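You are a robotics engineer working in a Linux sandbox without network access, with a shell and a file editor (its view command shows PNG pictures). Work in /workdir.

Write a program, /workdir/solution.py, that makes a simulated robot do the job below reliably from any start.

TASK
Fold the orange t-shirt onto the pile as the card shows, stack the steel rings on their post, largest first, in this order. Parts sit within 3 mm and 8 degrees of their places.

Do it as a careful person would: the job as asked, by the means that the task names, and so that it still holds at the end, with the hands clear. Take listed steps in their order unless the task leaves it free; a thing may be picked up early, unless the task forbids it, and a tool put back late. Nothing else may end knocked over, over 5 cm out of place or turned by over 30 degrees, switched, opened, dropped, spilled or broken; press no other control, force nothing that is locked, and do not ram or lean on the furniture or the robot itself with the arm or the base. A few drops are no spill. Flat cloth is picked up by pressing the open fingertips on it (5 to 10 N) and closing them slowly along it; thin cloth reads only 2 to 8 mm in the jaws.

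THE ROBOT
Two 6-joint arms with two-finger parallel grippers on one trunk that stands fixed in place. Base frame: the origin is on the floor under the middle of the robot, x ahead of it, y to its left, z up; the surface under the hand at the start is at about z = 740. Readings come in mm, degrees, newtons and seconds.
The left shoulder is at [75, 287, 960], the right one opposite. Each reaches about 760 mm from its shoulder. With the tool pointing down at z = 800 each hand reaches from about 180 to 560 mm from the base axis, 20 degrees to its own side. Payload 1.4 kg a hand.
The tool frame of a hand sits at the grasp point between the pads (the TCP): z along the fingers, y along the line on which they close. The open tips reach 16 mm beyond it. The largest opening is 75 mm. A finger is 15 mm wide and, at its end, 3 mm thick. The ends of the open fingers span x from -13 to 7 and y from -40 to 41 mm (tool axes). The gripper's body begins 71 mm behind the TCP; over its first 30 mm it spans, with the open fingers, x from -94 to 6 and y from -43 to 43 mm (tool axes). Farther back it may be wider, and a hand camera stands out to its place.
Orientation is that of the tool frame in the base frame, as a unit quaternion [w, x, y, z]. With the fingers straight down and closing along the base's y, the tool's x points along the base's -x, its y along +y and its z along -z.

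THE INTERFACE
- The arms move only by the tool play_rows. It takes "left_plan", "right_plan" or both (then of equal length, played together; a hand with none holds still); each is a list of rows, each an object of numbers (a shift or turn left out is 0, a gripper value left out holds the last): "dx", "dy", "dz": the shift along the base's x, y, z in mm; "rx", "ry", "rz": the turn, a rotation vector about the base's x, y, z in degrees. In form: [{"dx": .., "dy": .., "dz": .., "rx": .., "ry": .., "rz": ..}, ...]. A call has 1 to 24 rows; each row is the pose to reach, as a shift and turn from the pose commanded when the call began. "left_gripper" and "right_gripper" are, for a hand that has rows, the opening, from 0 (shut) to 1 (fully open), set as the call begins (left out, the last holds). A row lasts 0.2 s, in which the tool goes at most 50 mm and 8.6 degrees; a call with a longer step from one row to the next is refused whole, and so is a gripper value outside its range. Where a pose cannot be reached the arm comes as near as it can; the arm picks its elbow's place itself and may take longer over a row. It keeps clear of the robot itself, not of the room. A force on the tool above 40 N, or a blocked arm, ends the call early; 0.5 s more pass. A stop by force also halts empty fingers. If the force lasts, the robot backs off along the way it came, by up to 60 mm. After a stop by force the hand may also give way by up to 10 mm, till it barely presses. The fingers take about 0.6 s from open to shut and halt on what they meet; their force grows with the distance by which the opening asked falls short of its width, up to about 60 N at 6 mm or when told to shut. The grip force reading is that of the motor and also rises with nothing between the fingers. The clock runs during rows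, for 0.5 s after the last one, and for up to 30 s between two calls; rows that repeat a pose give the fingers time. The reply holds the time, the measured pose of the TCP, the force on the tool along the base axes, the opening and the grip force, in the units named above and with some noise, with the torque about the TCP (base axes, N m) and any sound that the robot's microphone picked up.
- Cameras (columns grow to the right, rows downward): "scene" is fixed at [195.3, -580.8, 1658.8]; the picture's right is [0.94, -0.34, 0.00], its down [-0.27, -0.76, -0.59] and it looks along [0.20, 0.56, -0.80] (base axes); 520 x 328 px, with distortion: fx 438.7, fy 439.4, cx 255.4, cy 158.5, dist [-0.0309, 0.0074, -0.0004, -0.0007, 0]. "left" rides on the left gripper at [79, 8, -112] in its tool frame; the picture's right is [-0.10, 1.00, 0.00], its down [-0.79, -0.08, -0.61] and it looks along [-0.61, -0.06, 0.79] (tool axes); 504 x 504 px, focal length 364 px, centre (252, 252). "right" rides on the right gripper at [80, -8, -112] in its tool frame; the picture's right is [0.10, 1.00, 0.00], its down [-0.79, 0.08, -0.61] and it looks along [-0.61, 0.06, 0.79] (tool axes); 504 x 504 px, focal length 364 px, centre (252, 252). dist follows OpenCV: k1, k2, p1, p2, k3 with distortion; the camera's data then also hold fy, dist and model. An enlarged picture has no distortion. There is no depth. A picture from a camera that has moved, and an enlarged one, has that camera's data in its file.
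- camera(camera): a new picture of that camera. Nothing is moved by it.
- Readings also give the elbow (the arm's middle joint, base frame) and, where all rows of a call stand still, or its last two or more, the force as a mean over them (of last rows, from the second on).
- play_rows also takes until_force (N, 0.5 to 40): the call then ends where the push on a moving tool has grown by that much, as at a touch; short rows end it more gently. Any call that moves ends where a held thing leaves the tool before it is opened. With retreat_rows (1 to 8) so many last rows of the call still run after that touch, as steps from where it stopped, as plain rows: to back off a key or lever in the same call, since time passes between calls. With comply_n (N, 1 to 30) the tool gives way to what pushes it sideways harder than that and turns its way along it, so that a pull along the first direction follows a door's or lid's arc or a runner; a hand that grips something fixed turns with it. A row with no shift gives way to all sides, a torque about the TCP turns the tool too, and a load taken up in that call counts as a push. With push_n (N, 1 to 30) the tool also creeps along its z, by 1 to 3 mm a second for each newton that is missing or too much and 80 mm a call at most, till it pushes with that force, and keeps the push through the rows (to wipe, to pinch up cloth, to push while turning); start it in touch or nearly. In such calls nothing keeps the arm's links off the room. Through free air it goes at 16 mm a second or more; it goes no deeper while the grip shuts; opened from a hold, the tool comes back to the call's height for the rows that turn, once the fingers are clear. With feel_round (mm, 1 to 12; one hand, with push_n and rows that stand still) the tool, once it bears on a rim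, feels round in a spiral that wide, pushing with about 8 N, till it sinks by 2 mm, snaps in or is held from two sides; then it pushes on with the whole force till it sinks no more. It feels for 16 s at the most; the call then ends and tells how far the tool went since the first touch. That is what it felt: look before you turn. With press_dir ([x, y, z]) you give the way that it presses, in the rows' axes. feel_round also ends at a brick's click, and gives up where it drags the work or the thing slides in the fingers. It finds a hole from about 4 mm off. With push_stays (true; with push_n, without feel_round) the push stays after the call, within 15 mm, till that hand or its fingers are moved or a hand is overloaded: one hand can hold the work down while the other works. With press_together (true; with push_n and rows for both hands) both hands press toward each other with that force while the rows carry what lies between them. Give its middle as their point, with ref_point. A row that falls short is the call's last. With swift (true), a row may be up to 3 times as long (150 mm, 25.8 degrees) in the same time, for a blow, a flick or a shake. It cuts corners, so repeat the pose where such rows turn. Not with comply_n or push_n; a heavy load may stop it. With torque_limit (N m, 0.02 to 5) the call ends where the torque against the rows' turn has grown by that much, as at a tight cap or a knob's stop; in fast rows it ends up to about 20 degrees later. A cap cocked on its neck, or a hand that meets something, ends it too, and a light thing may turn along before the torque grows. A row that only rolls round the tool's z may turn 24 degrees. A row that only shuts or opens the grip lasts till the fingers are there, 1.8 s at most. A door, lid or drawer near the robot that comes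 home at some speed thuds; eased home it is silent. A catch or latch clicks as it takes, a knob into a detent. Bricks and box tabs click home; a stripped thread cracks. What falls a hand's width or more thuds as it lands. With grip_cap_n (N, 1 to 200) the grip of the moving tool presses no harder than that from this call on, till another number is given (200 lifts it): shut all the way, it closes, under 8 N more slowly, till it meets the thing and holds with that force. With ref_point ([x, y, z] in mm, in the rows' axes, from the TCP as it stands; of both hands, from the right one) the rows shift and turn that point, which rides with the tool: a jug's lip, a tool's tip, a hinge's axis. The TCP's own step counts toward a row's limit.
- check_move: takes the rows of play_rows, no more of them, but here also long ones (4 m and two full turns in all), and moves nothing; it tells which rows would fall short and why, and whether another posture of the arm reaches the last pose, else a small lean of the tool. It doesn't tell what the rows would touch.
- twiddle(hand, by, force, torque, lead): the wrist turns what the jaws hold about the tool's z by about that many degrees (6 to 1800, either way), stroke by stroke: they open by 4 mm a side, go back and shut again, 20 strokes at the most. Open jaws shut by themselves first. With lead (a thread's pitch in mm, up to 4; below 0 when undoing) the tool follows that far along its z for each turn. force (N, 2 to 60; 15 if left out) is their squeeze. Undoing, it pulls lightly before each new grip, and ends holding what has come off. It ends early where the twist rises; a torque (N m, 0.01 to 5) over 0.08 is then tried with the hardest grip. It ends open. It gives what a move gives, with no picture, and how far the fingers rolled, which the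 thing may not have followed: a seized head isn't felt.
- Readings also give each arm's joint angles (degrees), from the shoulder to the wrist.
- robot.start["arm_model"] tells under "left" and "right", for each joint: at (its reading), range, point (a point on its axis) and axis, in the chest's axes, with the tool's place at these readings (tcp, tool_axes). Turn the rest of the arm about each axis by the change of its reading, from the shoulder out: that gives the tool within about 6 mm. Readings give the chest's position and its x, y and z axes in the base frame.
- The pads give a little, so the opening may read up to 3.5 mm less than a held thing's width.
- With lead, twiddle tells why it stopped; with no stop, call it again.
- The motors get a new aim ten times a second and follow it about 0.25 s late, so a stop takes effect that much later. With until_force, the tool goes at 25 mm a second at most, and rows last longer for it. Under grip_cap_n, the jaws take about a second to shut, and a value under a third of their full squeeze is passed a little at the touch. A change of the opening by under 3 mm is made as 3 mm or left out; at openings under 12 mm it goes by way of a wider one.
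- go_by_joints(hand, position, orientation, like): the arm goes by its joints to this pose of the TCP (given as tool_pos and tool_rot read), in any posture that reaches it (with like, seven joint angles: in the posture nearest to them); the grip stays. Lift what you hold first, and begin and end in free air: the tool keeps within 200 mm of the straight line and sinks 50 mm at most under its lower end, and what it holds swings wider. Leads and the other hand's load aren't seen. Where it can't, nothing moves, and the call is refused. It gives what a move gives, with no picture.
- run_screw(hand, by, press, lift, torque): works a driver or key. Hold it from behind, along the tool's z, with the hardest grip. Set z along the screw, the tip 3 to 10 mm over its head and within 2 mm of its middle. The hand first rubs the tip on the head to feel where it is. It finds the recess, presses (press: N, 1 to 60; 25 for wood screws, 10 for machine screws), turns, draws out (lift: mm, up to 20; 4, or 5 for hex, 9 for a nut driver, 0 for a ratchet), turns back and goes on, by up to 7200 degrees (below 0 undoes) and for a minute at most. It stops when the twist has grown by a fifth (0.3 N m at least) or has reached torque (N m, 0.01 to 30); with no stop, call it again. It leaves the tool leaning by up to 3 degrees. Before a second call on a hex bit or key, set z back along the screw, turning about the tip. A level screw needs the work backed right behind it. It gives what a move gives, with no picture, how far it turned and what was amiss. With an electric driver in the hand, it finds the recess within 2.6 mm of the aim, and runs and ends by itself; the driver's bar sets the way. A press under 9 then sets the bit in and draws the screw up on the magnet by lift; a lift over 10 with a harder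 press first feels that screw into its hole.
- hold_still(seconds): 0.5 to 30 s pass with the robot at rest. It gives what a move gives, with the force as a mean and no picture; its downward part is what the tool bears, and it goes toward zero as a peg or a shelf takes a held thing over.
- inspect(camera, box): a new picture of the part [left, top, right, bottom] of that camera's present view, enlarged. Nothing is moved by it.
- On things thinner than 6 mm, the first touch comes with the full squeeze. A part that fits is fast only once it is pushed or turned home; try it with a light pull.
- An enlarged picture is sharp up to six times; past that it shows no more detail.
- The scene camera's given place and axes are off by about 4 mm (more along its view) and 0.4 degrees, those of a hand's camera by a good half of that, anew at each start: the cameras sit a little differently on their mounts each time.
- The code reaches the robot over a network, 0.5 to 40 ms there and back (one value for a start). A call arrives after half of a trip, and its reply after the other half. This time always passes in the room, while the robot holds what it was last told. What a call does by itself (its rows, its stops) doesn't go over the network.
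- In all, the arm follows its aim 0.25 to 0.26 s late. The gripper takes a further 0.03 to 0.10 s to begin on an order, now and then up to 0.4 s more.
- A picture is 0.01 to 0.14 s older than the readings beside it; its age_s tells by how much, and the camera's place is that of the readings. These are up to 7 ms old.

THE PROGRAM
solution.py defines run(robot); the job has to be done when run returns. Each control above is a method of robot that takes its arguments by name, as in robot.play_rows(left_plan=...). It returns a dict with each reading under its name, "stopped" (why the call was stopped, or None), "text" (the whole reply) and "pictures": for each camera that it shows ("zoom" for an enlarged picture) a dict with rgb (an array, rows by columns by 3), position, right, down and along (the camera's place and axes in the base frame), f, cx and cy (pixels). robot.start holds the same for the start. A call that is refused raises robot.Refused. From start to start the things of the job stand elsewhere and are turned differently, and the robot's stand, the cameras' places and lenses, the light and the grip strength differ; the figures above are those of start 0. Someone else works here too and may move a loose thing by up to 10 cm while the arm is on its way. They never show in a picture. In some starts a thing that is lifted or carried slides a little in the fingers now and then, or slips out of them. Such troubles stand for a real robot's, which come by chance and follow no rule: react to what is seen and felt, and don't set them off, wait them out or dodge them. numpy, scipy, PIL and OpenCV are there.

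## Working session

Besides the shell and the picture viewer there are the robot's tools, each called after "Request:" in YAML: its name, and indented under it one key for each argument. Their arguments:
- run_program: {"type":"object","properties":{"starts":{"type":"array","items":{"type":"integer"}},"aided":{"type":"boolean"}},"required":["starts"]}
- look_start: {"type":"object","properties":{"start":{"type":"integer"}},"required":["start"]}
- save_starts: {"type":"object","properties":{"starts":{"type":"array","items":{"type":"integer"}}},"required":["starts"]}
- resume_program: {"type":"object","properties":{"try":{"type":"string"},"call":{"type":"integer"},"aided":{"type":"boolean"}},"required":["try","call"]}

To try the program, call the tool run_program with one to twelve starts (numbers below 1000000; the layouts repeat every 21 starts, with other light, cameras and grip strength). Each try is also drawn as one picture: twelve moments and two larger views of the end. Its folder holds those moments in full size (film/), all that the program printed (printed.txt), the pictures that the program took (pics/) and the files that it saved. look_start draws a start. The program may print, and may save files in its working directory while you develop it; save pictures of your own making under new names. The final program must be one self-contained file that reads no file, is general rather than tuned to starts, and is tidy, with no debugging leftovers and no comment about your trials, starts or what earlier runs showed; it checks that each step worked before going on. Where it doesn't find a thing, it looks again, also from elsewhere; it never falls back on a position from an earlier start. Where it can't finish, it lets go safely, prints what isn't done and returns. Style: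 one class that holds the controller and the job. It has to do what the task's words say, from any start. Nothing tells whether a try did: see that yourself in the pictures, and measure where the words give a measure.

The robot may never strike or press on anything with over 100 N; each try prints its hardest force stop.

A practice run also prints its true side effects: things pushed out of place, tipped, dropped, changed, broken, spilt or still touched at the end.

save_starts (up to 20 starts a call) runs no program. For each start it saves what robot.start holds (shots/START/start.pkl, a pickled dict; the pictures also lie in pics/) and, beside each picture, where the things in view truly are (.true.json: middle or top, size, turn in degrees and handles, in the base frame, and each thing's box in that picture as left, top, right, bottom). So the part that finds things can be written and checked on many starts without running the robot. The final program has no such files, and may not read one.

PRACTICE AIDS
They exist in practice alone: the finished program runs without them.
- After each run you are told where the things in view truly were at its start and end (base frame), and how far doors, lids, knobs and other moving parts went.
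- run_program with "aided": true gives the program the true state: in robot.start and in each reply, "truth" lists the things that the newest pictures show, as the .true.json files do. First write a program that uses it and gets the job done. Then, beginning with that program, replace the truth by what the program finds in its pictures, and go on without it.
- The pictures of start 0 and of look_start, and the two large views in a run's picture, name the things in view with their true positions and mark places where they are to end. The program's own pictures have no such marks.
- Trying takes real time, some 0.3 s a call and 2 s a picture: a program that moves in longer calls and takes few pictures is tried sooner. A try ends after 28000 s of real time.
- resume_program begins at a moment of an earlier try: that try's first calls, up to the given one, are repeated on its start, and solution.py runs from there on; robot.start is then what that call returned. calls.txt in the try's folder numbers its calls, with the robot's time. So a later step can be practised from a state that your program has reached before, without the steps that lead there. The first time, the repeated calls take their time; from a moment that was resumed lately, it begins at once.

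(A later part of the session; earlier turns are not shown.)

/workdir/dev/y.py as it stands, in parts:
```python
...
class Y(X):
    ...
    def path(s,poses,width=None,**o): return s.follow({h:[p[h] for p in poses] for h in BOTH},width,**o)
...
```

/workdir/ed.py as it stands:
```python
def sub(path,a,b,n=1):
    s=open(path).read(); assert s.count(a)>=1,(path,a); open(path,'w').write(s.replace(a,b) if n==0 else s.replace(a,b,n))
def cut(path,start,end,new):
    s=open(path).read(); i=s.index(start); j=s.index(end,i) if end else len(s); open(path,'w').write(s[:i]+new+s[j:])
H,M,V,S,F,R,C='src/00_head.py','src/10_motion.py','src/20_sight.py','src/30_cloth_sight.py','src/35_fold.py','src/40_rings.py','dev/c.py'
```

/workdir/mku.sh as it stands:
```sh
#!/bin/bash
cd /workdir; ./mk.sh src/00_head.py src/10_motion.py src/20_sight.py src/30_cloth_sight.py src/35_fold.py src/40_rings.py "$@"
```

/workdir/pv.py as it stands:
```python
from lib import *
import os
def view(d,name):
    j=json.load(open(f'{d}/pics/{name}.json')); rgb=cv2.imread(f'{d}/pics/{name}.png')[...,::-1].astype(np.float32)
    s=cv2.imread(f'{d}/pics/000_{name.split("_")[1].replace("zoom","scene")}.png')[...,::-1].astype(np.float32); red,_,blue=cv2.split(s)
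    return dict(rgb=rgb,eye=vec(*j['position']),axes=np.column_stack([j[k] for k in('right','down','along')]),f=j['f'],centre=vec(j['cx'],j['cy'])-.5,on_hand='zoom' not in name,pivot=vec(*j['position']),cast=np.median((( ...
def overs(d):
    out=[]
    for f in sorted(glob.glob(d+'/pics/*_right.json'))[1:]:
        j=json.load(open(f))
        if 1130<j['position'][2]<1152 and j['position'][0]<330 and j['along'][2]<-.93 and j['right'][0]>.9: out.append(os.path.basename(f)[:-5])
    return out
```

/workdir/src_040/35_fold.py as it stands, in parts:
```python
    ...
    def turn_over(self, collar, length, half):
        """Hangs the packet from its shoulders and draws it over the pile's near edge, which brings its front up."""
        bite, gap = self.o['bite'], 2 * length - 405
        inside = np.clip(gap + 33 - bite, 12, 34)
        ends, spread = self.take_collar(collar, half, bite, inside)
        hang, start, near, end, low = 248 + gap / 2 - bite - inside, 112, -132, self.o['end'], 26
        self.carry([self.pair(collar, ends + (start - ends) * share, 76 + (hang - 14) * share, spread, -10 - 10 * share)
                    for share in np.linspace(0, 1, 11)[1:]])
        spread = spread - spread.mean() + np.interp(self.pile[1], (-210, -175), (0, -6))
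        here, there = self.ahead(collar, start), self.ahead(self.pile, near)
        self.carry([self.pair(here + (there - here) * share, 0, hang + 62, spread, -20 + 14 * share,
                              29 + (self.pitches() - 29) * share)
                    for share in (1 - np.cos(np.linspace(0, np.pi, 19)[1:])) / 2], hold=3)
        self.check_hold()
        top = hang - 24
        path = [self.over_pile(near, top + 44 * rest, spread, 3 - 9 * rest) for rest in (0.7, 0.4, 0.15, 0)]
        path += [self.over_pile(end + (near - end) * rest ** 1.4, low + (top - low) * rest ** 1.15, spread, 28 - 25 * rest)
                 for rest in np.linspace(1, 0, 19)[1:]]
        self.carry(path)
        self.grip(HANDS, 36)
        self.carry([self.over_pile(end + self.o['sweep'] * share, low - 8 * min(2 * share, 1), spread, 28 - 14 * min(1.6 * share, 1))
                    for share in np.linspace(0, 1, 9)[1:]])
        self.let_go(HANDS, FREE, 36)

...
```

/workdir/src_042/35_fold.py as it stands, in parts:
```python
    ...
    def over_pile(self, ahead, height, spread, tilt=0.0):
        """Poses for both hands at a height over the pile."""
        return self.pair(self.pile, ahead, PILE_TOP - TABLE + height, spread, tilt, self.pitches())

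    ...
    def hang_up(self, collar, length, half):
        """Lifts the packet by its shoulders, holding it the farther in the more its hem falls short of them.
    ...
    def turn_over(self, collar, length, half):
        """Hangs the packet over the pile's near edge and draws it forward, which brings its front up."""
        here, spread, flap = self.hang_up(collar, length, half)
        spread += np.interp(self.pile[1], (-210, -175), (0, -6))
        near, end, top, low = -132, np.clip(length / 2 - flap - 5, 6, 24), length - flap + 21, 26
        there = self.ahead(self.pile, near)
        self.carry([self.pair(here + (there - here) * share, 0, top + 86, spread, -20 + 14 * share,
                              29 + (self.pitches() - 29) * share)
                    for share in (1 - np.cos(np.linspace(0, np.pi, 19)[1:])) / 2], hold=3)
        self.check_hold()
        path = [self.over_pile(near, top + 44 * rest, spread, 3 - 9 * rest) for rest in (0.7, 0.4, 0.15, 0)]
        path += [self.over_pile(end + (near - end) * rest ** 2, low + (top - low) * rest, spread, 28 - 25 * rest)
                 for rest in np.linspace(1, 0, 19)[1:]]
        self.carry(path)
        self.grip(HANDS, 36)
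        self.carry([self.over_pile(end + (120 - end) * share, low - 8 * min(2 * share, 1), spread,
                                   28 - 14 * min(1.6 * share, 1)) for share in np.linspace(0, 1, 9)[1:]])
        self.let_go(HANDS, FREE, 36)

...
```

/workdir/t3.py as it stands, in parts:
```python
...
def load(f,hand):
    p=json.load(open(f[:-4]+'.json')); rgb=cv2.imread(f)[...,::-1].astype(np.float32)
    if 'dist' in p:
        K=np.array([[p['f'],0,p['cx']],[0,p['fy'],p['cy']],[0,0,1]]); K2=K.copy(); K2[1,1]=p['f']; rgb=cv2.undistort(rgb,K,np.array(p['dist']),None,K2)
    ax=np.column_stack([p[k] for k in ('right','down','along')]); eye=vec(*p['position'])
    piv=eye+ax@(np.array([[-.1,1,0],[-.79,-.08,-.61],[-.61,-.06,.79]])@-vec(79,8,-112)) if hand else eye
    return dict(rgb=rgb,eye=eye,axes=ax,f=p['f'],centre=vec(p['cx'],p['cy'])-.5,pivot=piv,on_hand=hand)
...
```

```bash
cd /workdir; cat reg3.py; python3 reg3.py 2>&1 | tail -70
```

```text
from pv import *
X=pickle.load(open('X.pkl','rb')); Y=[]
for run in ('037','041','042'):
  for d in sorted(glob.glob(f'runs/{run}_start*')):
    if '3116' in d: continue
    o=overs(d); a=[J.print_in(view(d,n),PILE_TOP) for n in o[:-1]][-1]; b=J.print_in(view(d,o[-1]),PILE_TOP+26); Y.append([*J.local(a,b),b[2]-a[2]]); print(d[5:],o,np.array(Y[-1]))
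Y=np.array(Y); X.update(pru=Y[:,0],prv=Y[:,1],pyaw=Y[:,2],tw=np.degrees((X['nv']-X['cv'])/104),lim=np.clip(-200-X['py'],0,None)); pickle.dump(X,open('X2.pkl','wb'))
def fit(y,ks):
    A=np.c_[np.ones(len(Y)),np.array([X[k]-X[k].mean() for k in ks]).T.reshape(len(Y),-1)]; b=np.linalg.lstsq(A,X[y],rcond=None)[0]; res=X[y]-A@b; s=np.sqrt((res**2).sum()/(len(Y)-len(b))); se=s*np.sqrt(np.diag(np.linalg.inv(A.T@A)))
    print(y,f'sd {s:.1f} mean {b[0]:.1f}',' '.join(f'{k}({X[k].mean():.0f}) {x:.2f}±{e:.2f}' for k,x,e in zip(ks,b[1:],se[1:])))
for y in('cv','nv','prv','pyaw','tw'):
    for ks in([],['spread'],['spread','py'],['spread','dyaw'],['spread','dyaw','ddep'],['spread','lev','dyaw'],['estv','dyaw','spread']): fit(y,ks)
fit('estv',['spread']); fit('dyaw',['spread']);fit('cu',['pru']); fit('nu',['pru']); fit('cv',['prv'])
037_start3157 ['004_right', '006_right', '196_right'] [ 5.4 11.8  2.2]
037_start3182 ['004_right', '006_right', '201_right'] [ 1.6 -4.6  4.1]
037_start3205 ['004_right', '006_right', '198_right'] [18.  -5.4  3.9]
037_start3229 ['004_right', '006_right', '205_right'] [10.7  4.3  0.6]
037_start3252 ['004_right', '006_right', '198_right'] [15.5 -6.6  7. ]
037_start3256 ['004_right', '006_right', '204_right'] [17.6 11.7 -0.6]
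041_start3294 ['004_right', '006_right', '233_right'] [-11.9 -17.3  -0.6]
041_start3300 ['004_right', '006_right', '234_right'] [18.9  2.1 -5. ]
041_start3331 ['004_right', '006_right', '235_right'] [-8.6 -6.8  2.1]
041_start3346 ['004_right', '006_right', '247_right'] [-28.6  20.3   1.8]
041_start3362 ['004_right', '006_right', '232_right'] [ 9.  -9.4 10.2]
041_start3385 ['004_right', '006_right', '008_right', '236_right'] [14.5  5.8  4.5]
041_start3407 ['004_right', '006_right', '231_right'] [-22.7 -19.8   9.8]
041_start3431 ['004_right', '006_right', '234_right'] [-24.8  -7.3   8. ]
041_start3455 ['004_right', '006_right', '234_right'] [ 0.3 -4.7  8.4]
041_start3481 ['004_right', '006_right', '239_right'] [-4.5  8.4  2.4]
041_start3505 ['004_right', '006_right', '232_right'] [-15.9 -11.2  13.2]
041_start3508 ['004_right', '006_right', '235_right'] [-12.9  -1.6  14.2]
042_start20 ['004_right', '006_right', '008_right', '191_right'] [16.  17.6 -4. ]
042_start5000 ['004_right', '006_right', '182_right'] [34.2  1.4  1. ]
042_start5002 ['004_right', '006_right', '008_right', '192_right'] [-0.9  9.8  8.4]
042_start5003 ['004_right', '006_right', '184_right'] [-5.5  0.3  0.2]
042_start5005 ['004_right', '006_right', '189_right'] [29.6 16.3 -1. ]
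042_start5007 ['004_right', '006_right', '186_right'] [19.  -5.7  3. ]
042_start5009 ['004_right', '006_right', '182_right'] [11.1 -2.   5.5]
042_start5010 ['004_right', '006_right', '188_right'] [-1.7 10.3 -4. ]
042_start5012 ['004_right', '006_right', '202_right'] [-0.1 -6.1  3.2]
042_start5014 ['004_right', '006_right', '184_right'] [20.8  8.1 -3.7]
042_start5017 ['004_right', '006_right', '008_right', '183_right'] [-6.3 -0.7  7.8]
042_start5019 ['004_right', '006_right', '200_right'] [21.3  1.5 -8.8]
cv sd 8.2 mean -1.9 
cv sd 8.1 mean -1.9 spread(106) -0.14±0.10
cv sd 8.1 mean -1.9 spread(106) -0.13±0.10 py(-173) -0.02±0.02
cv sd 7.8 mean -1.9 spread(106) -0.23±0.11 dyaw(-0) -1.05±0.59
cv sd 7.9 mean -1.9 spread(106) -0.22±0.11 dyaw(-0) -1.06±0.59 ddep(5) -0.13±0.18
cv sd 7.5 mean -1.9 spread(106) -0.06±0.13 lev(6) 1.34±0.68 dyaw(-0) -0.78±0.58
cv sd 7.1 mean -1.9 estv(2) 1.10±0.40 dyaw(-0) -1.15±0.54 spread(106) 0.04±0.14
nv sd 11.0 mean 5.5 
nv sd 9.1 mean 5.5 spread(106) -0.44±0.11
nv sd 9.2 mean 5.5 spread(106) -0.43±0.11 py(-173) -0.02±0.03
nv sd 9.2 mean 5.5 spread(106) -0.40±0.13 dyaw(-0) 0.45±0.70
nv sd 9.4 mean 5.5 spread(106) -0.40±0.13 dyaw(-0) 0.46±0.71 ddep(5) 0.00±0.21
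nv sd 7.5 mean 5.5 spread(106) -0.03±0.13 lev(6) 2.86±0.68 dyaw(-0) 1.04±0.58
nv sd 8.9 mean 5.5 estv(2) 0.91±0.50 dyaw(-0) 0.37±0.67 spread(106) -0.17±0.17
prv sd 9.7 mean -0.0 
prv sd 8.8 mean -0.0 spread(106) -0.30±0.10
prv sd 8.9 mean -0.0 spread(106) -0.31±0.11 py(-173) 0.00±0.03
prv sd 8.6 mean -0.0 spread(106) -0.40±0.12 dyaw(-0) -1.04±0.65
prv sd 8.5 mean -0.0 spread(106) -0.38±0.12 dyaw(-0) -1.06±0.64 ddep(5) -0.21±0.19
prv sd 8.5 mean -0.0 spread(106) -0.27±0.15 lev(6) 1.01±0.77 dyaw(-0) -0.84±0.66
prv sd 7.3 mean -0.0 estv(2) 1.46±0.41 dyaw(-0) -1.17±0.55 spread(106) -0.03±0.14
pyaw sd 5.7 mean 2.4 
pyaw sd 5.6 mean 2.4 spread(106) -0.12±0.07
pyaw sd 5.6 mean 2.4 spread(106) -0.11±0.07 py(-173) -0.01±0.02
pyaw sd 5.1 mean 2.4 spread(106) -0.02±0.07 dyaw(-0) 1.05±0.38
pyaw sd 5.0 mean 2.4 spread(106) -0.04±0.07 dyaw(-0) 1.06±0.38 ddep(5) 0.16±0.11
pyaw sd 5.1 mean 2.4 spread(106) 0.03±0.09 lev(6) 0.44±0.46 dyaw(-0) 1.14±0.40
pyaw sd 5.1 mean 2.4 estv(2) -0.27±0.28 dyaw(-0) 1.07±0.38 spread(106) -0.09±0.10
tw sd 5.2 mean 4.1 
tw sd 4.7 mean 4.1 spread(106) -0.17±0.06
tw sd 4.8 mean 4.1 spread(106) -0.17±0.06 py(-173) -0.00±0.01
tw sd 4.3 mean 4.1 spread(106) -0.09±0.06 dyaw(-0) 0.83±0.33
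tw sd 4.4 mean 4.1 spread(106) -0.10±0.06 dyaw(-0) 0.83±0.33 ddep(5) 0.08±0.10
tw sd 4.1 mean 4.1 spread(106) 0.01±0.07 lev(6) 0.84±0.37 dyaw(-0) 1.00±0.32
tw sd 4.4 mean 4.1 estv(2) -0.11±0.25 dyaw(-0) 0.84±0.33 spread(106) -0.12±0.09
estv sd 3.1 mean 2.4 spread(106) -0.26±0.04
dyaw sd 2.3 mean -0.0 spread(106) -0.09±0.03
cu sd 4.1 mean -5.5 pru(5) 0.53±0.04
nu sd 8.0 mean 94.6 pru(5) 0.86±0.09
cv sd 3.2 mean -1.9 prv(-0) 0.78±0.06
```

```bash
cd /workdir; cat dev/u.py; cat t042.py | head -40; cat src/10_motion.py
```

```text
# ---------------------------------------------------------------- dev
import os,sys,time,traceback
np.set_printoptions(precision=1, suppress=True, linewidth=400)
LOG=open('log.txt','w',buffering=1); T0=time.time()
def short(x):
    if isinstance(x,dict): return '<view>' if 'rgb' in x else '{'+' '.join(f'{k}:{short(v)}' for k,v in x.items() if k!='clutter')+'}'
    if isinstance(x,(list,tuple)): return '('+' '.join(map(short,x))+')' if len(x)<9 else f'<{len(x)}>'
    if isinstance(x,np.ndarray): return f'<rot {x[:2,2].round(2).tolist()}>' if x.shape==(3,3) else str(x) if x.size<9 else '<>'
    if isinstance(x,float): return f'{x:.1f}'
    return str(x)
class U(Job):
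    n=0; no=0; rn=0; depth=0
    def call(s,name,**a):
        r=Job.call(s,name,**a); s.n+=1
        if r.get('stopped'): print('STOP',s.n,r['stopped'],file=LOG)
        return r
    def top(s,view,name,z,xs=(150,710),ys=(0,450),marks=()):
        im=s.from_above(view,view['rgb'],z,xs,ys)[0].clip(0,255).astype(np.uint8).copy()
        cv2.imwrite(name+'.png',np.ascontiguousarray(im[::-1,::-1,::-1]))
    def overview(s,y):
        v=Job.overview(s,y); s.top(v,f'o{s.no}',748); s.no+=1; return v
    done=False
    def smooth(s): Job.smooth(s); s.done=True
    def over(s,place):
        v=Job.over(s,place)
        if s.done:
            x,y=s.pile[:2].astype(int); s.top(v,f'res{s.rn}',800,(x-170,x+170),(y-170,y+170)); s.rn+=1
        return v
def traced(name):
    inner=getattr(U,name)
    def outer(s,*a,**k):
        s.depth+=1
        try: r=inner(s,*a,**k)
        finally: s.depth-=1
        print(' '*s.depth+f"[{s.n}] t={s.state['clock']} {name}",short(a)[:200],'->',short(r)[:260],'| o',[s.opening(h) for h in HANDS],
              *(['pile',s.pile] if 'pile' in name else ['loose',[(int(r['size']),r['centre'][:2].astype(int).tolist(),round(float(r['score']),2)) for r in s.loose]] if name=='survey' else
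                [f"{s.pose(h)[0]} e{s.miss(h)} Fz{s.state[h+'_force'][2]}" for h in HANDS if name in('carry','pinch','touch_down','let_go')]),file=LOG)
        return r
    setattr(U,name,outer)
for name in '''find_pile find_shirt cuff fold_side measure slide corner pinch touch_down take_edge carry fold_hem swing_round near_pile sight_pile left_behind take_collar hang_up turn_over
pat lies_on_pile survey sight_post best_grasp ring_near pick_ring bring_near sight_hole line_up thread_ring is_stacked stack_ring withdraw'''.split(): traced(name)
def run(robot):
    b=U(robot)
    try: b.run()
    except Exception: print(traceback.format_exc(),file=LOG); raise
    print('END',b.state['clock'],time.time()-T0,file=LOG)
# shirt middle, neck, pile middle, pile yaw
T={20:((302,-266),(403,-252),(303,-276),7),5019:((288,-173),(401,-181),(287,-175),3),5000:((296,-161),(403,-143),(287,-162),4),5002:((327,-228),(435,-208),(341,-236),3),
5003:((272,-103),(373,-94),(285,-98),2),5005:((306,-97),(409,-83),(287,-106),2),5007:((291,-184),(400,-167),(288,-177),5),5009:((288,-246),(386,-221),(292,-240),2),
5010:((278,-123),(381,-119),(283,-126),0),5012:((277,-214),(376,-215),(290,-202),1),5014:((300,-197),(398,-194),(297,-203),1),5017:((286,-264),(388,-240),(305,-255),6)}

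    # ------------------------------------------------------------------- arms

    def call(self, name, **arguments):
        reply = getattr(self.robot, name)(**arguments)
        self.state.update(reply)
        return reply

    def joints(self, hand):
        """The joint readings, made to agree with the steadier reading of the tool's place."""
        q = np.array(self.state[hand + '_joint angles'], float)[JOINTS]
        tcp, _, points, axes = self.chain(hand, q)
        jac = np.radians(np.cross(axes, tcp - points).T)
        return q + np.linalg.solve(jac.T @ jac + np.eye(6), jac.T @ (self.state[hand + '_tool_pos'] - tcp))

    def opening(self, hand):
        return self.state[hand + '_opening']

    def chain(self, hand, q):
        """TCP, tool axes, and a point on and the direction of every joint axis."""
        arm = self.arms[hand]
        rot, shift, points, axes = np.eye(3), np.zeros(3), [], []
        for point, axis, angle in zip(arm['points'], arm['axes'], q - arm['at']):
            points.append(rot @ point + shift)
            axes.append(rot @ axis)
            step = turn(axis * angle)
            shift = shift + rot @ (point - step @ point)
            rot = rot @ step
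        return rot @ arm['tcp'] + shift, rot @ arm['rot'], np.array(points), np.array(axes)

    def pose(self, hand, q=None, point=TIP):
        tcp, rot = self.chain(hand, self.joints(hand) if q is None else q)[:2]
        return tcp + rot @ point, rot

    def aim(self, hand, point=TIP):
        return self.pose(hand, self.goal[hand], point)

    def bearing(self, hand, place):
        return heading(place - self.arms[hand]['points'][0])

    def solve(self, hand, place, rot, q, point=TIP, give=EVEN):
        """Joints that put a point of the tool at a place, as nearly in the attitude as they can.

        give weighs a miss about the tool's x, y and z."""
        low, high = (self.arms[hand]['range'] + [3, -3]).T
        low[2], low[4], high[4] = self.bend, 18, 162
        q = np.clip(q, low, high)
        weight = 12 * np.array(give)[:, None] * rot.T
        for _ in range(60):
            tcp, now, points, axes = self.chain(hand, q)
            at = tcp + now @ point
            miss = np.r_[place - at, weight @ cv2.Rodrigues(rot @ now.T)[0].ravel()]
            jac = np.vstack([np.cross(axes, at - points).T, weight @ axes.T])
            free = np.ones(6, bool)
            for _ in range(3):
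                j = jac * free
                step = np.degrees(np.linalg.solve(j.T @ j + 4 * np.eye(6), j.T @ miss))
                stuck = ((q <= low) & (step < 0)) | ((q >= high) & (step > 0))
                if not stuck.any():
                    break
                free &= ~stuck
            size = np.abs(step).max()
            q = np.clip(q + step * min(1, 12 / max(size, 1e-9)), low, high)
            if size < 0.01:
                break
        return q

    def reach(self, hand, place, rot, point=TIP, give=EVEN):
        """Joints for a pose, sought from the arm's plain posture."""
        bearing = self.bearing(hand, place)
        roll = (heading(rot[:, 1]) - 90 - bearing + 180) % 360 - 180
        seed = vec(-SIDE[hand] * bearing, 30, 85, 60, 90, SIDE[hand] * np.clip(roll, -110, 110))
        return self.solve(hand, place, rot, seed, point, give)

    def can_reach(self, hand, place, rot, bend=36):
        """Whether the hand gets to a pose with its elbow still bent by this much."""
        q = self.reach(hand, place, rot)
        at, now = self.pose(hand, q)
        return q[2] > bend and max(np.linalg.norm(at - place), np.linalg.norm(turn_of(now @ rot.T))) < 1

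    @staticmethod
    def friction(q):
        """How far each joint's command must lead for it to move down, and up."""
        lift = max(q[1], -10)
        return (-vec(0.35, 0.65 + 0.024 * lift, 1.0, 1.05, 0.85, 0.9),
                vec(0.35, 0.9 + 0.008 * lift, 0.75, 1.05, 0.85, 0.9))

    def sag(self, hand, q, force):
        """How far each soft joint's command must lead for the fingertips to push with a force."""
        tcp, rot, points, axes = self.chain(hand, q)
        return np.cross(axes, tcp + rot @ TIP - points) @ force / STIFFNESS

    def shift(self, hand, start, end):
        """The row that takes the tool from one set of joints to another."""
        (a, ra), (b, rb) = self.chain(hand, start)[:2], self.chain(hand, end)[:2]
        return np.r_[b - a, turn_of(rb @ ra.T)]

    def split(self, start, end):
        """Joint commands from one to another, for each hand, in steps that a row can take."""
        moves = [self.shift(hand, start[hand], end[hand]) for hand in end]
        if all(np.linalg.norm(m[:3]) < 49 and np.linalg.norm(m[3:]) < 8.4 for m in moves):
            return [end]
        middle = {hand: (start[hand] + end[hand]) / 2 for hand in end}
        return self.split(start, middle) + self.split(middle, end)

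    def send(self, rows, width=None):
        """Plays joint commands, a list for each hand. False if the call was stopped."""
        steps = [self.sent]
        for step in zip(*rows.values()):
            steps += self.split(steps[-1], dict(zip(rows, step)))
        grips = {} if width is None else {
            hand + '_gripper': float(np.clip(width / OPEN, 0, 1)) for hand in rows}
        for first in range(1, len(steps), 24):
            part = steps[first:first + 24]
            plans = {hand + '_plan': [dict(zip(ROW, map(float, self.shift(hand, self.sent[hand], step[hand]))))
                                      for step in part] for hand in rows}
            reply = self.call('play_rows', **plans, **grips)
            self.sent = dict(self.sent, **part[-1])
            if reply['stopped'] or 'hand out of reach' in reply['text']:
                for hand in rows:
                    q = self.goal[hand] = self.joints(hand)
                    self.load[hand] = FREE
                    self.adrift.add(hand)
                    self.sent[hand] = q if reply['stopped'] else q + np.clip(self.sent[hand] - q, *self.friction(q))
                return False
        return True

    def drive(self, goals, width=None, hold=0, force=FREE):
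        """Moves through joint goals, leading each joint by its friction and by its share of a force.

        After a stop the robot's own aim is not known; it is told from where the hand next comes to rest."""
        rows = {}
        for hand, way in goals.items():
            q = self.joints(hand)
            lead, rows[hand] = self.sent[hand] - q - self.sag(hand, q, self.load[hand]), []
            low, high = (self.arms[hand]['range'] + [0.3, -0.3]).T
            push = force - self.drag[hand] * (force[2] < 0) * UP
            for goal in way:
                lead = np.clip(lead + 8 * (goal - q), *self.friction(goal))
                rows[hand].append(np.clip(goal + lead + self.sag(hand, goal, push), low, high))
                q = goal
            rows[hand] += rows[hand][-1:] * hold
            self.goal[hand], self.load[hand] = way[-1], push
        done = self.send(rows, width)
        for hand in self.adrift & set(goals) if done and hold and not force.any() else ():
            self.adrift.remove(hand)
            if np.linalg.norm(self.miss(hand)) > 4:
                self.sent[hand] = self.sent[hand] - self.goal[hand] + self.joints(hand)
        return done

    def follow(self, paths, width=None, hold=0, point=TIP, give=EVEN, force=FREE):
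        """Takes a point of each tool through its list of poses, one to a row."""
        goals = {}
        for hand, poses in paths.items():
            q, goals[hand] = self.goal[hand], []
            for place, rot in poses:
                q = self.solve(hand, place, rot, q, point, give)
                goals[hand].append(q)
        return self.drive(goals, width, hold, force)

    def move(self, targets, width=None, pace=40, point=TIP, **options):
        """Straight to a pose for each hand; an attitude of None keeps the present one."""
        ends = {}
        for hand, (place, rot) in targets.items():
            start, now = self.aim(hand, point)
            ends[hand] = start, now, place - start, turn_of((now if rot is None else rot) @ now.T)
        n = int(np.ceil(max(max(np.linalg.norm(way) / pace, np.linalg.norm(swing) / 7.5, 1)
                            for _, _, way, swing in ends.values())))
        paths = {hand: [(start + way * k / n, turn(swing * k / n) @ now) for k in range(1, n + 1)]
                 for hand, (start, now, way, swing) in ends.items()}
        return self.follow(paths, width, point=point, **options)

    def move_by(self, hands, way, width=None, **options):
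        return self.move({hand: (self.aim(hand)[0] + way, None) for hand in hands}, width, **options)

    def travel(self, targets, width=None, hold=0, point=TIP, give=EVEN):
        """Goes through free air by the joints, never sinking below the lower end of the way."""
        ends = {hand: (self.goal[hand], self.reach(hand, place, rot, point, give))
                for hand, (place, rot) in targets.items()}
        n = int(np.ceil(max(max(np.linalg.norm(self.shift(hand, a, b)[:3]) / 40,
                                np.abs(b - a).max() / 7, 1) for hand, (a, b) in ends.items())))
        goals = {hand: [] for hand in ends}
        for hand, (start, end) in ends.items():
            low, high = self.pose(hand, start)[0][2], self.pose(hand, end)[0][2]
            for k in range(1, n):
                q = start + (end - start) * k / n
                at, now = self.pose(hand, q)
                at[2] = low + (high - low) * k / n
                goals[hand].append(self.solve(hand, at, now, q))
            goals[hand].append(end)
        self.drive(goals, width, hold)
        astray = [hand for hand, (_, end) in ends.items()
                  if np.linalg.norm(self.shift(hand, self.joints(hand), end)[:3]) > 12]
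        for hand in astray:
            self.sent[hand] = self.sent[hand] - self.goal[hand] + self.joints(hand)
        return not astray or self.drive({hand: [ends[hand][1]] for hand in astray}, width, hold)

    def alight(self, hands):
        """Backs off and comes down to the goal again.

        Each joint then arrives from the same side every time, and stops short by a known lag."""
        rows, sides = {}, {}
        for hand in hands:
            goal, (place, rot) = self.goal[hand], self.aim(hand)
            up = self.solve(hand, place + 28 * UP, rot, goal) - goal
            sides[hand] = np.where(up < -0.01, -1, 1)
            back = sides[hand] * np.maximum(np.abs(up), (2, 6.3, 5, 5, 4.2, 4.2))
            rows[hand] = [goal - sides[hand] * self.lag[hand] + back * k / 3 for k in (3, 3, 2, 1, 0, 0)]
        done = self.send(rows)
        for hand in hands:
            seen = sides[hand] * (self.joints(hand) - self.sent[hand])
            self.lag[hand] += 0.7 * np.clip(seen - self.lag[hand], -0.8, 0.8) * done
        return done

    def miss(self, hand):
        """How far the fingertips are from their goal."""
        return self.pose(hand)[0] - self.aim(hand)[0]

    def settle(self, hands, within=2.0, tries=2):
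        """Corrects, in free air, what the soft joints have left of the last move."""
        for _ in range(tries):
            off = [hand for hand in hands if np.linalg.norm(self.miss(hand)) > within]
            if not off or not self.alight(off):
                break

    def nudge(self, hand, way, pace=5):
        """Goes on from where the tool has got to, with the joints' lag left as it is."""
        q, (place, rot) = self.joints(hand), self.pose(hand)
        n = int(np.ceil(np.linalg.norm(way) / pace + 1e-6))
        goals = [self.solve(hand, place + way * min(k / n, 1), rot, q) for k in range(1, n + 2)]
        self.goal[hand] = goals[-1]
        return self.send({hand: [self.sent[hand] + goal - q for goal in goals]})

    def grip(self, hands, width, rows=1):
        return self.send({hand: [self.sent[hand]] * rows for hand in hands}, width)

    def rise(self, hand, height=CARRY):
        """Goes straight up to a height, if it is lower."""
        if self.aim(hand)[0][2] < height - 5:
            self.move({hand: (flat(self.aim(hand)[0]) + height * UP, None)}, pace=25)

    def park(self, hand):
        place = vec(270, 330 * SIDE[hand], 960)
        if np.linalg.norm(self.aim(hand)[0] - place) > 20:
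            self.travel({hand: (place, attitude(0))})

    def at_level(self, hand, place):
        """A place, raised or lowered to where the fingertips are."""
        return flat(place) + self.pose(hand)[0][2] * UP

    def touch_down(self, targets, force, give=EVEN):
        """Lowers the fingertips onto a surface about here, till they bear on it with about this force."""
        self.follow({hand: [(place + height * UP, rot) for height in (20, 12, 6)]
                     for hand, (place, rot) in targets.items()}, give=give)
        targets = dict(targets)
        for _ in range(8):
            done = self.follow({hand: [(self.at_level(hand, place) - depth * UP, rot) for depth in (1, 3)]
                                for hand, (place, rot) in targets.items()}, hold=1, give=give, force=-force * UP)
            if not done:
                break
            for hand, (place, _) in list(targets.items()):
                felt, yields = self.state[hand + '_force'][2], (apart(place, self.arms[hand]['points'][0]) / 283) ** 2
                halted = 3 - self.miss(hand)[2] < 0.45 * (3 + force * yields)
                if halted and felt < force / 2 and self.drag[hand] < 6:
                    self.drag[hand] += 2
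                elif halted or felt > force + 7:
                    del targets[hand]
            if not targets:
                break
        return done
```

```bash
cd /workdir; cat dev/c.py | grep -n "self.o\|s.o\b\|OPT\|dict(" | head; for d in runs/037_start*; do echo $d; grep -h "OPT\|opts\|^o \|swing_round" $d/log.txt | cut -c1-220 | head -3; done; python3 - <<'E'
import pickle,numpy as np
X=pickle.load(open('X2.pkl','rb'))
np.set_printoptions(precision=0,suppress=True,linewidth=250)
for k in X: print(k, np.array(X[k]))
E
```

```text
10:        s.k+=1; pickle.dump(dict(view,rgb=view['rgb'].astype(np.uint8),truth=s.state.get('truth'),poses={h:s.pose(h) for h in HANDS},shirt=s.shirt,pile=s.pile),open(f'v{s.k:03d}_{name}.pkl','wb'))
92:        q0={h:s.joints(h) for h in goals}; l0=dict(s.load); r=Job.drive(s,goals,width,hold,force)
93:        for h in goals: s.rec.append(dict(n=s.n,h=h,q0=q0[h],way=np.array(goals[h]),hold=hold,force=s.load[h],before=l0[h],sent=s.sent[h],q=s.joints(h),ok=r,F=s.state[h+'_force'],sag=s.sag(h,goals[h][-1],s.load[h])))
runs/037_start3027
runs/037_start3064
runs/037_start3070
runs/037_start3092
runs/037_start3116
runs/037_start3129
runs/037_start3157
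runs/037_start3182
runs/037_start3205
runs/037_start3229
runs/037_start3252
runs/037_start3256
cu [  5.  -4.  -3.  -5.   0.  -2.  -6.  -1.  -4.   1.  -3.  -9.   4. -14. -21.  -4.   0. -24. -17. -12. -14. -20.  -6.   0.   9. -14. -13.  19.   2.  -4.  -5. -13.   3. -20.   1.]
nu [114.  98. 108.  96. 102. 101.  91.  80. 103. 107.  89.  76. 109.  87.  67. 101. 107.  48.  71.  91.  92.  75.  82. 102. 117.  95.  88. 123. 112.  95.  98.  86. 101.  84. 114.]
cv [ -8.  -9.   6.  -9.   3.   5.  -3.  -9.   6.  -3.   3. -19.   0.  -8.  11.  -7.   8. -19.  -7.  -4.  11. -12.  -7.  10.   0.   9.  -5.   8.  -7.  -6.   3. -12.   6.  -7.   2.]
nv [-15.   5.   8.  -6.  -2.  11.   7.  -6.  11.   4.  15. -10.  -4.  -7.  15.   7.  17. -13.  13.   7.  15.  15.  28.  12.  11.  23.   1.  19.   0.  16.   7. -14.   7.   6. -12.]
end [35. 33. 30. 35. 30. 35. 33. 30. 35. 33. 30. 18. 18. 18. 18. 18. 18. 18. 18. 18. 18. 18. 18. 12.  8.  7. 16. 10. 13.  7. 10.  7.  6.  8. 10.]
layu [30. 31. 28. 36. 25. 34. 33. 31. 28. 33. 27. 24. 14. 21. 16. 22. 16. 20. 18. 21. 14. 17. 19. 15. 17.  8. 17. 12. 14. 11.  7.  7.  7. 12. 11.]
layz [ 3.  2.  4.  1.  2.  1.  1.  0.  5.  4.  2.  3.  5. -0.  0.  3.  4. -0.  1.  2.  3.  2. -0.  2.  5.  5.  1.  2.  1.  4.  4.  3.  5.  2.  2.]
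L [233. 235. 240. 229. 246. 228. 235. 239. 238. 241. 250. 217. 242. 229. 217. 239. 244. 226. 217. 232. 242. 235. 221. 237. 245. 242. 234. 238. 236. 242. 238. 242. 241. 239. 248.]
flap [ 93.  98. 109.  85. 109.  84.  99. 107. 104. 109. 109.  87. 109.  87.  87. 105. 109.  87.  87.  92. 109.  98.  87. 101. 109. 109.  96. 104. 100. 109. 103. 109. 109. 106. 109.]
dep [103. 106. 112.  90. 111.  82. 102. 113. 113. 114. 112.  90. 112.  88.  90. 109. 112.  85.  87.  99. 111. 106.  87.  90. 116. 119. 103. 112. 105. 114. 108. 114. 113. 112. 120.]
held [ 96. 105. 106.  88. 111.  93.  97. 109. 110. 116. 102.  90. 113.  89.  90. 113. 107.  87.  88.  93. 111. 106. 101.  98. 120. 106.  95. 110.  98. 113. 105. 111. 107. 112. 116.]
lev [ 1.  6.  8.  1.  5.  6.  8.  5.  6.  3. 10.  2.  3.  4.  5.  6.  9.  1.  7.  8.  6.  6.  9.  9.  6.  9.  1.  6.  6. 10.  6.  6.  6.  6.  5.]
op [ 7.  8.  8.  8.  8.  8.  8.  7.  7.  8.  8.  8.  8.  8.  8.  8.  7.  7.  8.  8.  8.  7.  8.  8.  9.  9.  8.  8.  8.  8.  8.  8. 10.  8.  8.]
py [-141. -254. -236.  -98. -175. -106. -240. -171. -204. -117.  -92. -117. -141. -171. -106. -162. -236.  -98. -151. -240. -203. -255.  -92. -276. -162. -236.  -98. -106. -177. -240. -126. -202. -203. -255. -175.]
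pu [1. 1. 1. 1. 1. 1. 1. 1. 1. 1. 1. 1. 2. 2. 1. 2. 2. 1. 2. 2. 1. 2. 2. 2. 2. 2. 2. 2. 2. 2. 2. 2. 2. 2. 2.]
estv [-4.  2.  6. -2. -2. 10.  5.  3.  1. -7. 11. -7. -6.  4. 10. -3.  4. -1.  3.  4. -1.  3.  7.  5.  0.  8. -2. 10.  1.  5.  9.  3.  2.  5. -0.]
layv [-11.   2.   3.  -8. -10.   6.   5.  -3.  -2. -15.   7. -14. -12.  -1.   5.  -8.   2.  -7.  -3.   3.  -2.   3.   2.   2.  -7.   5.  -7.   6.  -7.   3.   3.  -1.  -1.   3.  -6.]
dyaw [-3.  4. -2.  1. -5.  4.  3.  1. -3. -2.  0. -1. -3.  0.  2.  2. -1.  2. -1.  3. -2.  3.  0. -1.  2. -1.  1.  4. -5.  3.  0. -4. -3.  3. -5.]
spread [127. 102. 112. 122. 124.  82. 108.  99. 119. 128.  97. 135. 119. 109.  89.  95. 111. 123.  99.  96. 130. 106.  85.  88. 104.  98. 120.  96.  94.  92.  92. 116.  99.  91. 117.]
ddep [ 10.   4.  11.  -4.   8.   7.   7.  10.  11.   7.   3.   7.   0.  22.  12.   6.   7.  -0.  14.   3.   9.   4.  10. -30.   8.   3.   9.  -2.   7.   1.   3.   7.   3.   4.  10.]
pru [ 25.   7.  15.   0.  22.   5.   2.  18.  11.  16.  18. -12.  19.  -9. -29.   9.  14. -23. -25.   0.  -4. -16. -13.  16.  34.  -1.  -6.  30.  19.  11.  -2.  -0.  21.  -6.  21.]
prv [-11.  -8.   7. -11.   0.  12.  -5.  -5.   4.  -7.  12. -17.   2.  -7.  20.  -9.   6. -20.  -7.  -5.   8. -11.  -2.  18.   1.  10.   0.  16.  -6.  -2.  10.  -6.   8.  -1.   1.]
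pyaw [ -3.   5.  -1.   1. -11.   2.   4.   4.   1.   7.  -1.  -1.  -5.   2.   2.  10.   4.  10.   8.   8.   2.  13.  14.  -4.   1.   8.   0.  -1.   3.   5.  -4.   3.  -4.   8.  -9.]
tw [-4.  7.  1.  1. -3.  4.  5.  1.  3.  4.  6.  5. -2.  1.  2.  8.  5.  4. 11.  6.  2. 15. 20.  1.  6.  8.  3.  6.  4. 12.  2. -2.  1.  7. -8.]
lim [ 0. 54. 36.  0.  0.  0. 40.  0.  4.  0.  0.  0.  0.  0.  0.  0. 36.  0.  0. 40.  3. 55.  0. 76.  0. 36.  0.  0.  0. 40.  0.  2.  3. 55.  0.]
```

```bash
cd /workdir; python3 - <<'E'
import sys; sys.path.insert(0,'/workdir')
from ed import *
sub(F,'''        """Hangs the packet over the pile's near edge and draws it forward, which brings its front up."""
        here, spread, flap = self.hang_up(collar, length, half)
        spread += np.interp(self.pile[1], (-210, -175), (0, -6))
        near, end, top, low = -132, np.clip(length / 2 - flap - 5, 6, 24), length - flap + 21, 26
''','''        """Hangs the packet over the pile's near edge and draws it forward, which brings its front up.

        The pile was sighted with the right hand alone; how far apart the hands read tells how the left differs."""
        here, spread, flap = self.hang_up(collar, length, half)
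        excess = np.clip(np.ptp(spread) - 106, -30, 30)
        self.pile = self.pile + (0, 0.22 * excess + 1, 0.1 * excess - 2.5)
        spread += np.interp(self.pile[1], (-210, -175), (0, -6))
        near, end, top, low = -132, 57 - 0.3 * flap, length - flap + 21, 26
''')
sub(F,'''        path += [self.over_pile(end + (near - end) * rest ** 2, low + (top - low) * rest, spread, 28 - 25 * rest)
                 for rest in np.linspace(1, 0, 19)[1:]]
''','''        path += [self.over_pile(end + (near - end) * rest ** 1.4, low + (top - low) * rest ** 1.15,
                                spread, 28 - 25 * rest) for rest in np.linspace(1, 0, 19)[1:]]
''')
E
./mku.sh dev/u.py; timeout 300 python3 fake.py 3 /workdir/fk.py 2>&1 | tail -5; tail -3 log.txt; rm -f log.txt o?.png res?.png
```

```text
Not done: stacking the rings (the post was not found).
[192] t=347.2 survey (((430 -170) (370 0) (380 -330))) -> None | o [36.0, 7] loose []
[193] t=348.7 withdraw () -> None | o [36.0, 7]
END 348.7 20.94833993911743
```

Request:
run_program:
  starts: [6007,6009,6012,6014,6016,6019,6021,6023,6024,6008,6013,6025]

```text
start 6007: the program ran to its end; ended at 674 s after 371 calls; force stops 0; side effects: none; picture: runs/043_start6007/film.png
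truly, at the start (base frame, mm): orange t-shirt middle [411.0, 298.0, 742.0], its own corners (two of the hem, then the upper outer ends) [[196.0, 110.0, 742.0], [165.0, 442.0, 742.0], [502.0, 560.0, 743.0], [549.0, 57.0, 743.0]], the middle of its top edge [613.0, 317.0, 742.0], 100% lying open; large ballast ring middle [480.0, -180.0, 746.0], turned -90.0 degrees; medium ballast ring middle [606.0, -108.0, 746.0], turned -51.0 degrees; small ballast ring middle [597.0, -242.0, 746.0], turned 15.0 degrees; tiny ballast ring middle [479.0, 4.0, 746.0], turned 140.0 degrees; probe box middle [230.0, -360.0, 755.0], turned -87.0 degrees; brown carton left bottom flap middle [250.0, -560.0, 748.0], turned to 0.0 degrees (shut 90.0, open 0.0); gauge block box middle [320.0, -360.0, 754.0], turned -94.0 degrees; brown carton left wall middle [335.0, -560.0, 748.0], turned to 2.0 degrees (shut 90.0, open 0.0); brown carton front bottom flap middle [246.0, -595.0, 742.0], turned to 0.0 degrees (shut 90.0, open 0.0); brown carton middle [335.0, -595.0, 742.0], turned -90.0 degrees; load cell box middle [410.0, -360.0, 760.0], turned -85.0 degrees; brown carton left top flap middle [420.0, -560.0, 748.0], turned to 0.0 degrees (shut 90.0, open 0.0); brown carton front top flap middle [424.0, -595.0, 742.0], turned to 0.0 degrees (shut 90.0, open 0.0); folded orange t-shirt middle [292.0, -92.0, 771.0], turned -91.0 degrees; folded orange t-shirt middle [302.0, -90.0, 750.0], turned -94.0 degrees
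truly, at the end (base frame, mm): orange t-shirt middle [289.0, -88.0, 795.0], its own corners (two of the hem, then the upper outer ends) [[394.0, -49.0, 787.0], [366.0, -152.0, 788.0], [323.0, -29.0, 792.0], [309.0, -150.0, 800.0]], the middle of its top edge [393.0, -93.0, 794.0], 24% lying open; large ballast ring middle [480.0, -82.0, 754.0], turned -136.0 degrees; medium ballast ring middle [479.0, -82.0, 766.0], turned 117.0 degrees; small ballast ring middle [481.0, -82.0, 778.0], turned -141.0 degrees; tiny ballast ring middle [480.0, -81.0, 790.0], turned -31.0 degrees; probe box middle [230.0, -360.0, 755.0], turned -87.0 degrees; gauge block box middle [320.0, -360.0, 754.0], turned -94.0 degrees; load cell box middle [410.0, -360.0, 760.0], turned -85.0 degrees; folded orange t-shirt middle [292.0, -92.0, 771.0], turned -91.0 degrees; brown carton left bottom flap middle [250.0, -560.0, 748.0], turned to 0.0 degrees (shut 90.0, open 0.0); brown carton left wall middle [335.0, -560.0, 748.0], turned to 2.0 degrees (shut 90.0, open 0.0); folded orange t-shirt middle [302.0, -90.0, 750.0], turned -94.0 degrees; address label middle [560.0, -380.0, 815.0], turned -90.0 degrees; brown carton front bottom flap middle [246.0, -595.0, 742.0], turned to 0.0 degrees (shut 90.0, open 0.0); brown carton left top flap middle [420.0, -560.0, 748.0], turned to 0.0 degrees (shut 90.0, open 0.0); brown carton middle [335.0, -595.0, 742.0], turned -90.0 degrees
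truly, parts that move: brown carton left bottom flap turns from 90 (shut) to 0 (open) degrees: 0 at the start, 0 to 0 on the way, 0 at the end; brown carton left wall turns from 90 (shut) to 0 (open) degrees: 2 at the start, 2 to 2 on the way, 2 at the end; brown carton front bottom flap turns from 90 (shut) to 0 (open) degrees: 0 at the start, 0 to 0 on the way, 0 at the end; brown carton left top flap turns from 90 (shut) to 0 (open) degrees: 0 at the start, 0 to 0 on the way, 0 at the end; brown carton front top flap turns from 90 (shut) to 0 (open) degrees: 0 at the start, 0 to 0 on the way, 0 at the end; brown carton back bottom flap turns from 90 (shut) to 0 (open) degrees: 0 at the start, 0 to 0 on the way, 0 at the end

start 6009: the program ran to its end; ended at 535 s after 315 calls; force stops 0; side effects: none; picture: runs/043_start6009/film.png
truly, at the start (base frame, mm): orange t-shirt middle [422.0, 295.0, 742.0], its own corners (two of the hem, then the upper outer ends) [[202.0, 114.0, 742.0], [180.0, 446.0, 742.0], [520.0, 555.0, 743.0], [553.0, 51.0, 743.0]], the middle of its top edge [624.0, 309.0, 742.0], 100% lying open; large ballast ring middle [537.0, -164.0, 746.0], turned -82.0 degrees; medium ballast ring middle [558.0, -44.0, 746.0], turned 98.0 degrees; small ballast ring middle [642.0, -273.0, 746.0], turned 107.0 degrees; tiny ballast ring middle [483.0, -242.0, 746.0], turned 168.0 degrees; brown carton left bottom flap middle [250.0, -560.0, 748.0], turned to 0.0 degrees (shut 90.0, open 0.0); probe box middle [230.0, -360.0, 755.0], turned -87.0 degrees; brown carton left wall middle [335.0, -560.0, 748.0], turned to 2.0 degrees (shut 90.0, open 0.0); brown carton front bottom flap middle [246.0, -595.0, 742.0],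 turned to 0.0 degrees (shut 90.0, open 0.0); gauge block box middle [320.0, -360.0, 754.0], turned -94.0 degrees; folded orange t-shirt middle [300.0, -141.0, 771.0], turned -90.0 degrees; brown carton middle [335.0, -595.0, 742.0], turned -90.0 degrees; folded orange t-shirt middle [310.0, -138.0, 750.0], turned -93.0 degrees; load cell box middle [410.0, -360.0, 760.0], turned -85.0 degrees; brown carton left top flap middle [420.0, -560.0, 748.0], turned to 0.0 degrees (shut 90.0, open 0.0); brown carton front top flap middle [424.0, -595.0, 742.0], turned to 0.0 degrees (shut 90.0, open 0.0)
truly, at the end (base frame, mm): orange t-shirt middle [290.0, -141.0, 795.0], its own corners (two of the hem, then the upper outer ends) [[403.0, -71.0, 790.0], [371.0, -208.0, 787.0], [309.0, -87.0, 800.0], [302.0, -204.0, 801.0]], the middle of its top edge [389.0, -152.0, 789.0], 25% lying open; large ballast ring middle [480.0, -82.0, 754.0], turned -70.0 degrees; medium ballast ring middle [480.0, -82.0, 766.0], turned -15.0 degrees; small ballast ring middle [480.0, -82.0, 778.0], turned 75.0 degrees; tiny ballast ring middle [480.0, -82.0, 790.0], turned 132.0 degrees; probe box middle [230.0, -360.0, 755.0], turned -87.0 degrees; gauge block box middle [320.0, -360.0, 754.0], turned -94.0 degrees; load cell box middle [410.0, -360.0, 760.0], turned -85.0 degrees; folded orange t-shirt middle [300.0, -141.0, 771.0], turned -90.0 degrees; folded orange t-shirt middle [310.0, -138.0, 750.0], turned -93.0 degrees; brown carton left bottom flap middle [250.0, -560.0, 748.0], turned to 0.0 degrees (shut 90.0, open 0.0); brown carton left wall middle [335.0, -560.0, 748.0], turned to 2.0 degrees (shut 90.0, open 0.0); address label middle [560.0, -380.0, 815.0], turned -90.0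 degrees; brown carton front bottom flap middle [246.0, -595.0, 742.0], turned to 0.0 degrees (shut 90.0, open 0.0); brown carton left top flap middle [420.0, -560.0, 748.0], turned to 0.0 degrees (shut 90.0, open 0.0); brown carton middle [335.0, -595.0, 742.0], turned -90.0 degrees
truly, parts that move: brown carton left bottom flap turns from 90 (shut) to 0 (open) degrees: 0 at the start, 0 to 0 on the way, 0 at the end; brown carton left wall turns from 90 (shut) to 0 (open) degrees: 2 at the start, 2 to 2 on the way, 2 at the end; brown carton front bottom flap turns from 90 (shut) to 0 (open) degrees: 0 at the start, 0 to 0 on the way, 0 at the end; brown carton left top flap turns from 90 (shut) to 0 (open) degrees: 0 at the start, 0 to 0 on the way, 0 at the end; brown carton front top flap turns from 90 (shut) to 0 (open) degrees: 0 at the start, 0 to 0 on the way, 0 at the end; brown carton back bottom flap turns from 90 (shut) to 0 (open) degrees: 0 at the start, 0 to 0 on the way, 0 at the end; brown carton back wall turns from 90 (shut) to 0 (open) degrees: 178 at the start, 178 to 178 on the way, 178 at the end; brown carton back top flap turns from 90 (shut) to 0 (open) degrees: 0 at the start, 0 to 0 on the way, 0 at the end

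start 6012: the program ran to its end; ended at 633 s after 349 calls; force stops 1, the hardest at 40 N; side effects: none; picture: runs/043_start6012/film.png
truly, at the start (base frame, mm): orange t-shirt middle [448.0, 327.0, 742.0], its own corners (two of the hem, then the upper outer ends) [[225.0, 150.0, 742.0], [209.0, 483.0, 742.0], [551.0, 585.0, 743.0], [575.0, 81.0, 743.0]], the middle of its top edge [651.0, 337.0, 742.0], 100% lying open; large ballast ring middle [485.0, -200.0, 746.0], turned -3.0 degrees; medium ballast ring middle [566.0, -89.0, 746.0], turned -52.0 degrees; small ballast ring middle [605.0, -170.0, 746.0], turned -39.0 degrees; tiny ballast ring middle [558.0, -278.0, 746.0], turned 44.0 degrees; brown carton left bottom flap middle [250.0, -560.0, 748.0], turned to 0.0 degrees (shut 90.0, open 0.0); probe box middle [230.0, -360.0, 755.0], turned -87.0 degrees; brown carton left wall middle [335.0, -560.0, 748.0], turned to 2.0 degrees (shut 90.0, open 0.0); brown carton front bottom flap middle [246.0, -595.0, 742.0], turned to 0.0 degrees (shut 90.0, open 0.0); gauge block box middle [320.0, -360.0, 754.0], turned -94.0 degrees; brown carton middle [335.0, -595.0, 742.0], turned -90.0 degrees; brown carton left top flap middle [420.0, -560.0, 748.0], turned to 0.0 degrees (shut 90.0, open 0.0); load cell box middle [410.0, -360.0, 760.0], turned -85.0 degrees; brown carton front top flap middle [424.0, -595.0, 742.0], turned to 0.0 degrees (shut 90.0, open 0.0); folded orange t-shirt middle [292.0, -121.0, 771.0], turned -88.0 degrees; folded orange t-shirt middle [302.0, -116.0, 750.0], turned -91.0 degrees
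truly, at the end (base frame, mm): orange t-shirt middle [284.0, -125.0, 795.0], its own corners (two of the hem, then the upper outer ends) [[373.0, -59.0, 787.0], [381.0, -179.0, 788.0], [303.0, -65.0, 794.0], [315.0, -172.0, 807.0]], the middle of its top edge [381.0, -117.0, 787.0], 24% lying open; large ballast ring middle [480.0, -82.0, 754.0], turned -49.0 degrees; medium ballast ring middle [480.0, -82.0, 766.0], turned -96.0 degrees; small ballast ring middle [480.0, -81.0, 778.0], turned 176.0 degrees; tiny ballast ring middle [480.0, -82.0, 790.0], turned -74.0 degrees; probe box middle [230.0, -360.0, 755.0], turned -87.0 degrees; gauge block box middle [320.0, -360.0, 754.0], turned -94.0 degrees; load cell box middle [410.0, -360.0, 760.0], turned -85.0 degrees; folded orange t-shirt middle [292.0, -121.0, 771.0], turned -88.0 degrees; folded orange t-shirt middle [302.0, -116.0, 750.0], turned -91.0 degrees; brown carton left bottom flap middle [250.0, -560.0, 748.0], turned to 0.0 degrees (shut 90.0, open 0.0); brown carton left wall middle [335.0, -560.0, 748.0], turned to 2.0 degrees (shut 90.0, open 0.0); address label middle [560.0, -380.0, 815.0], turned -90.0 degrees; brown carton front bottom flap middle [246.0, -595.0, 742.0], turned to 0.0 degrees (shut 90.0, open 0.0); brown carton left top flap middle [420.0, -560.0, 748.0], turned to 0.0 degrees (shut 90.0, open 0.0); brown carton middle [335.0, -595.0, 742.0], turned -90.0 degrees
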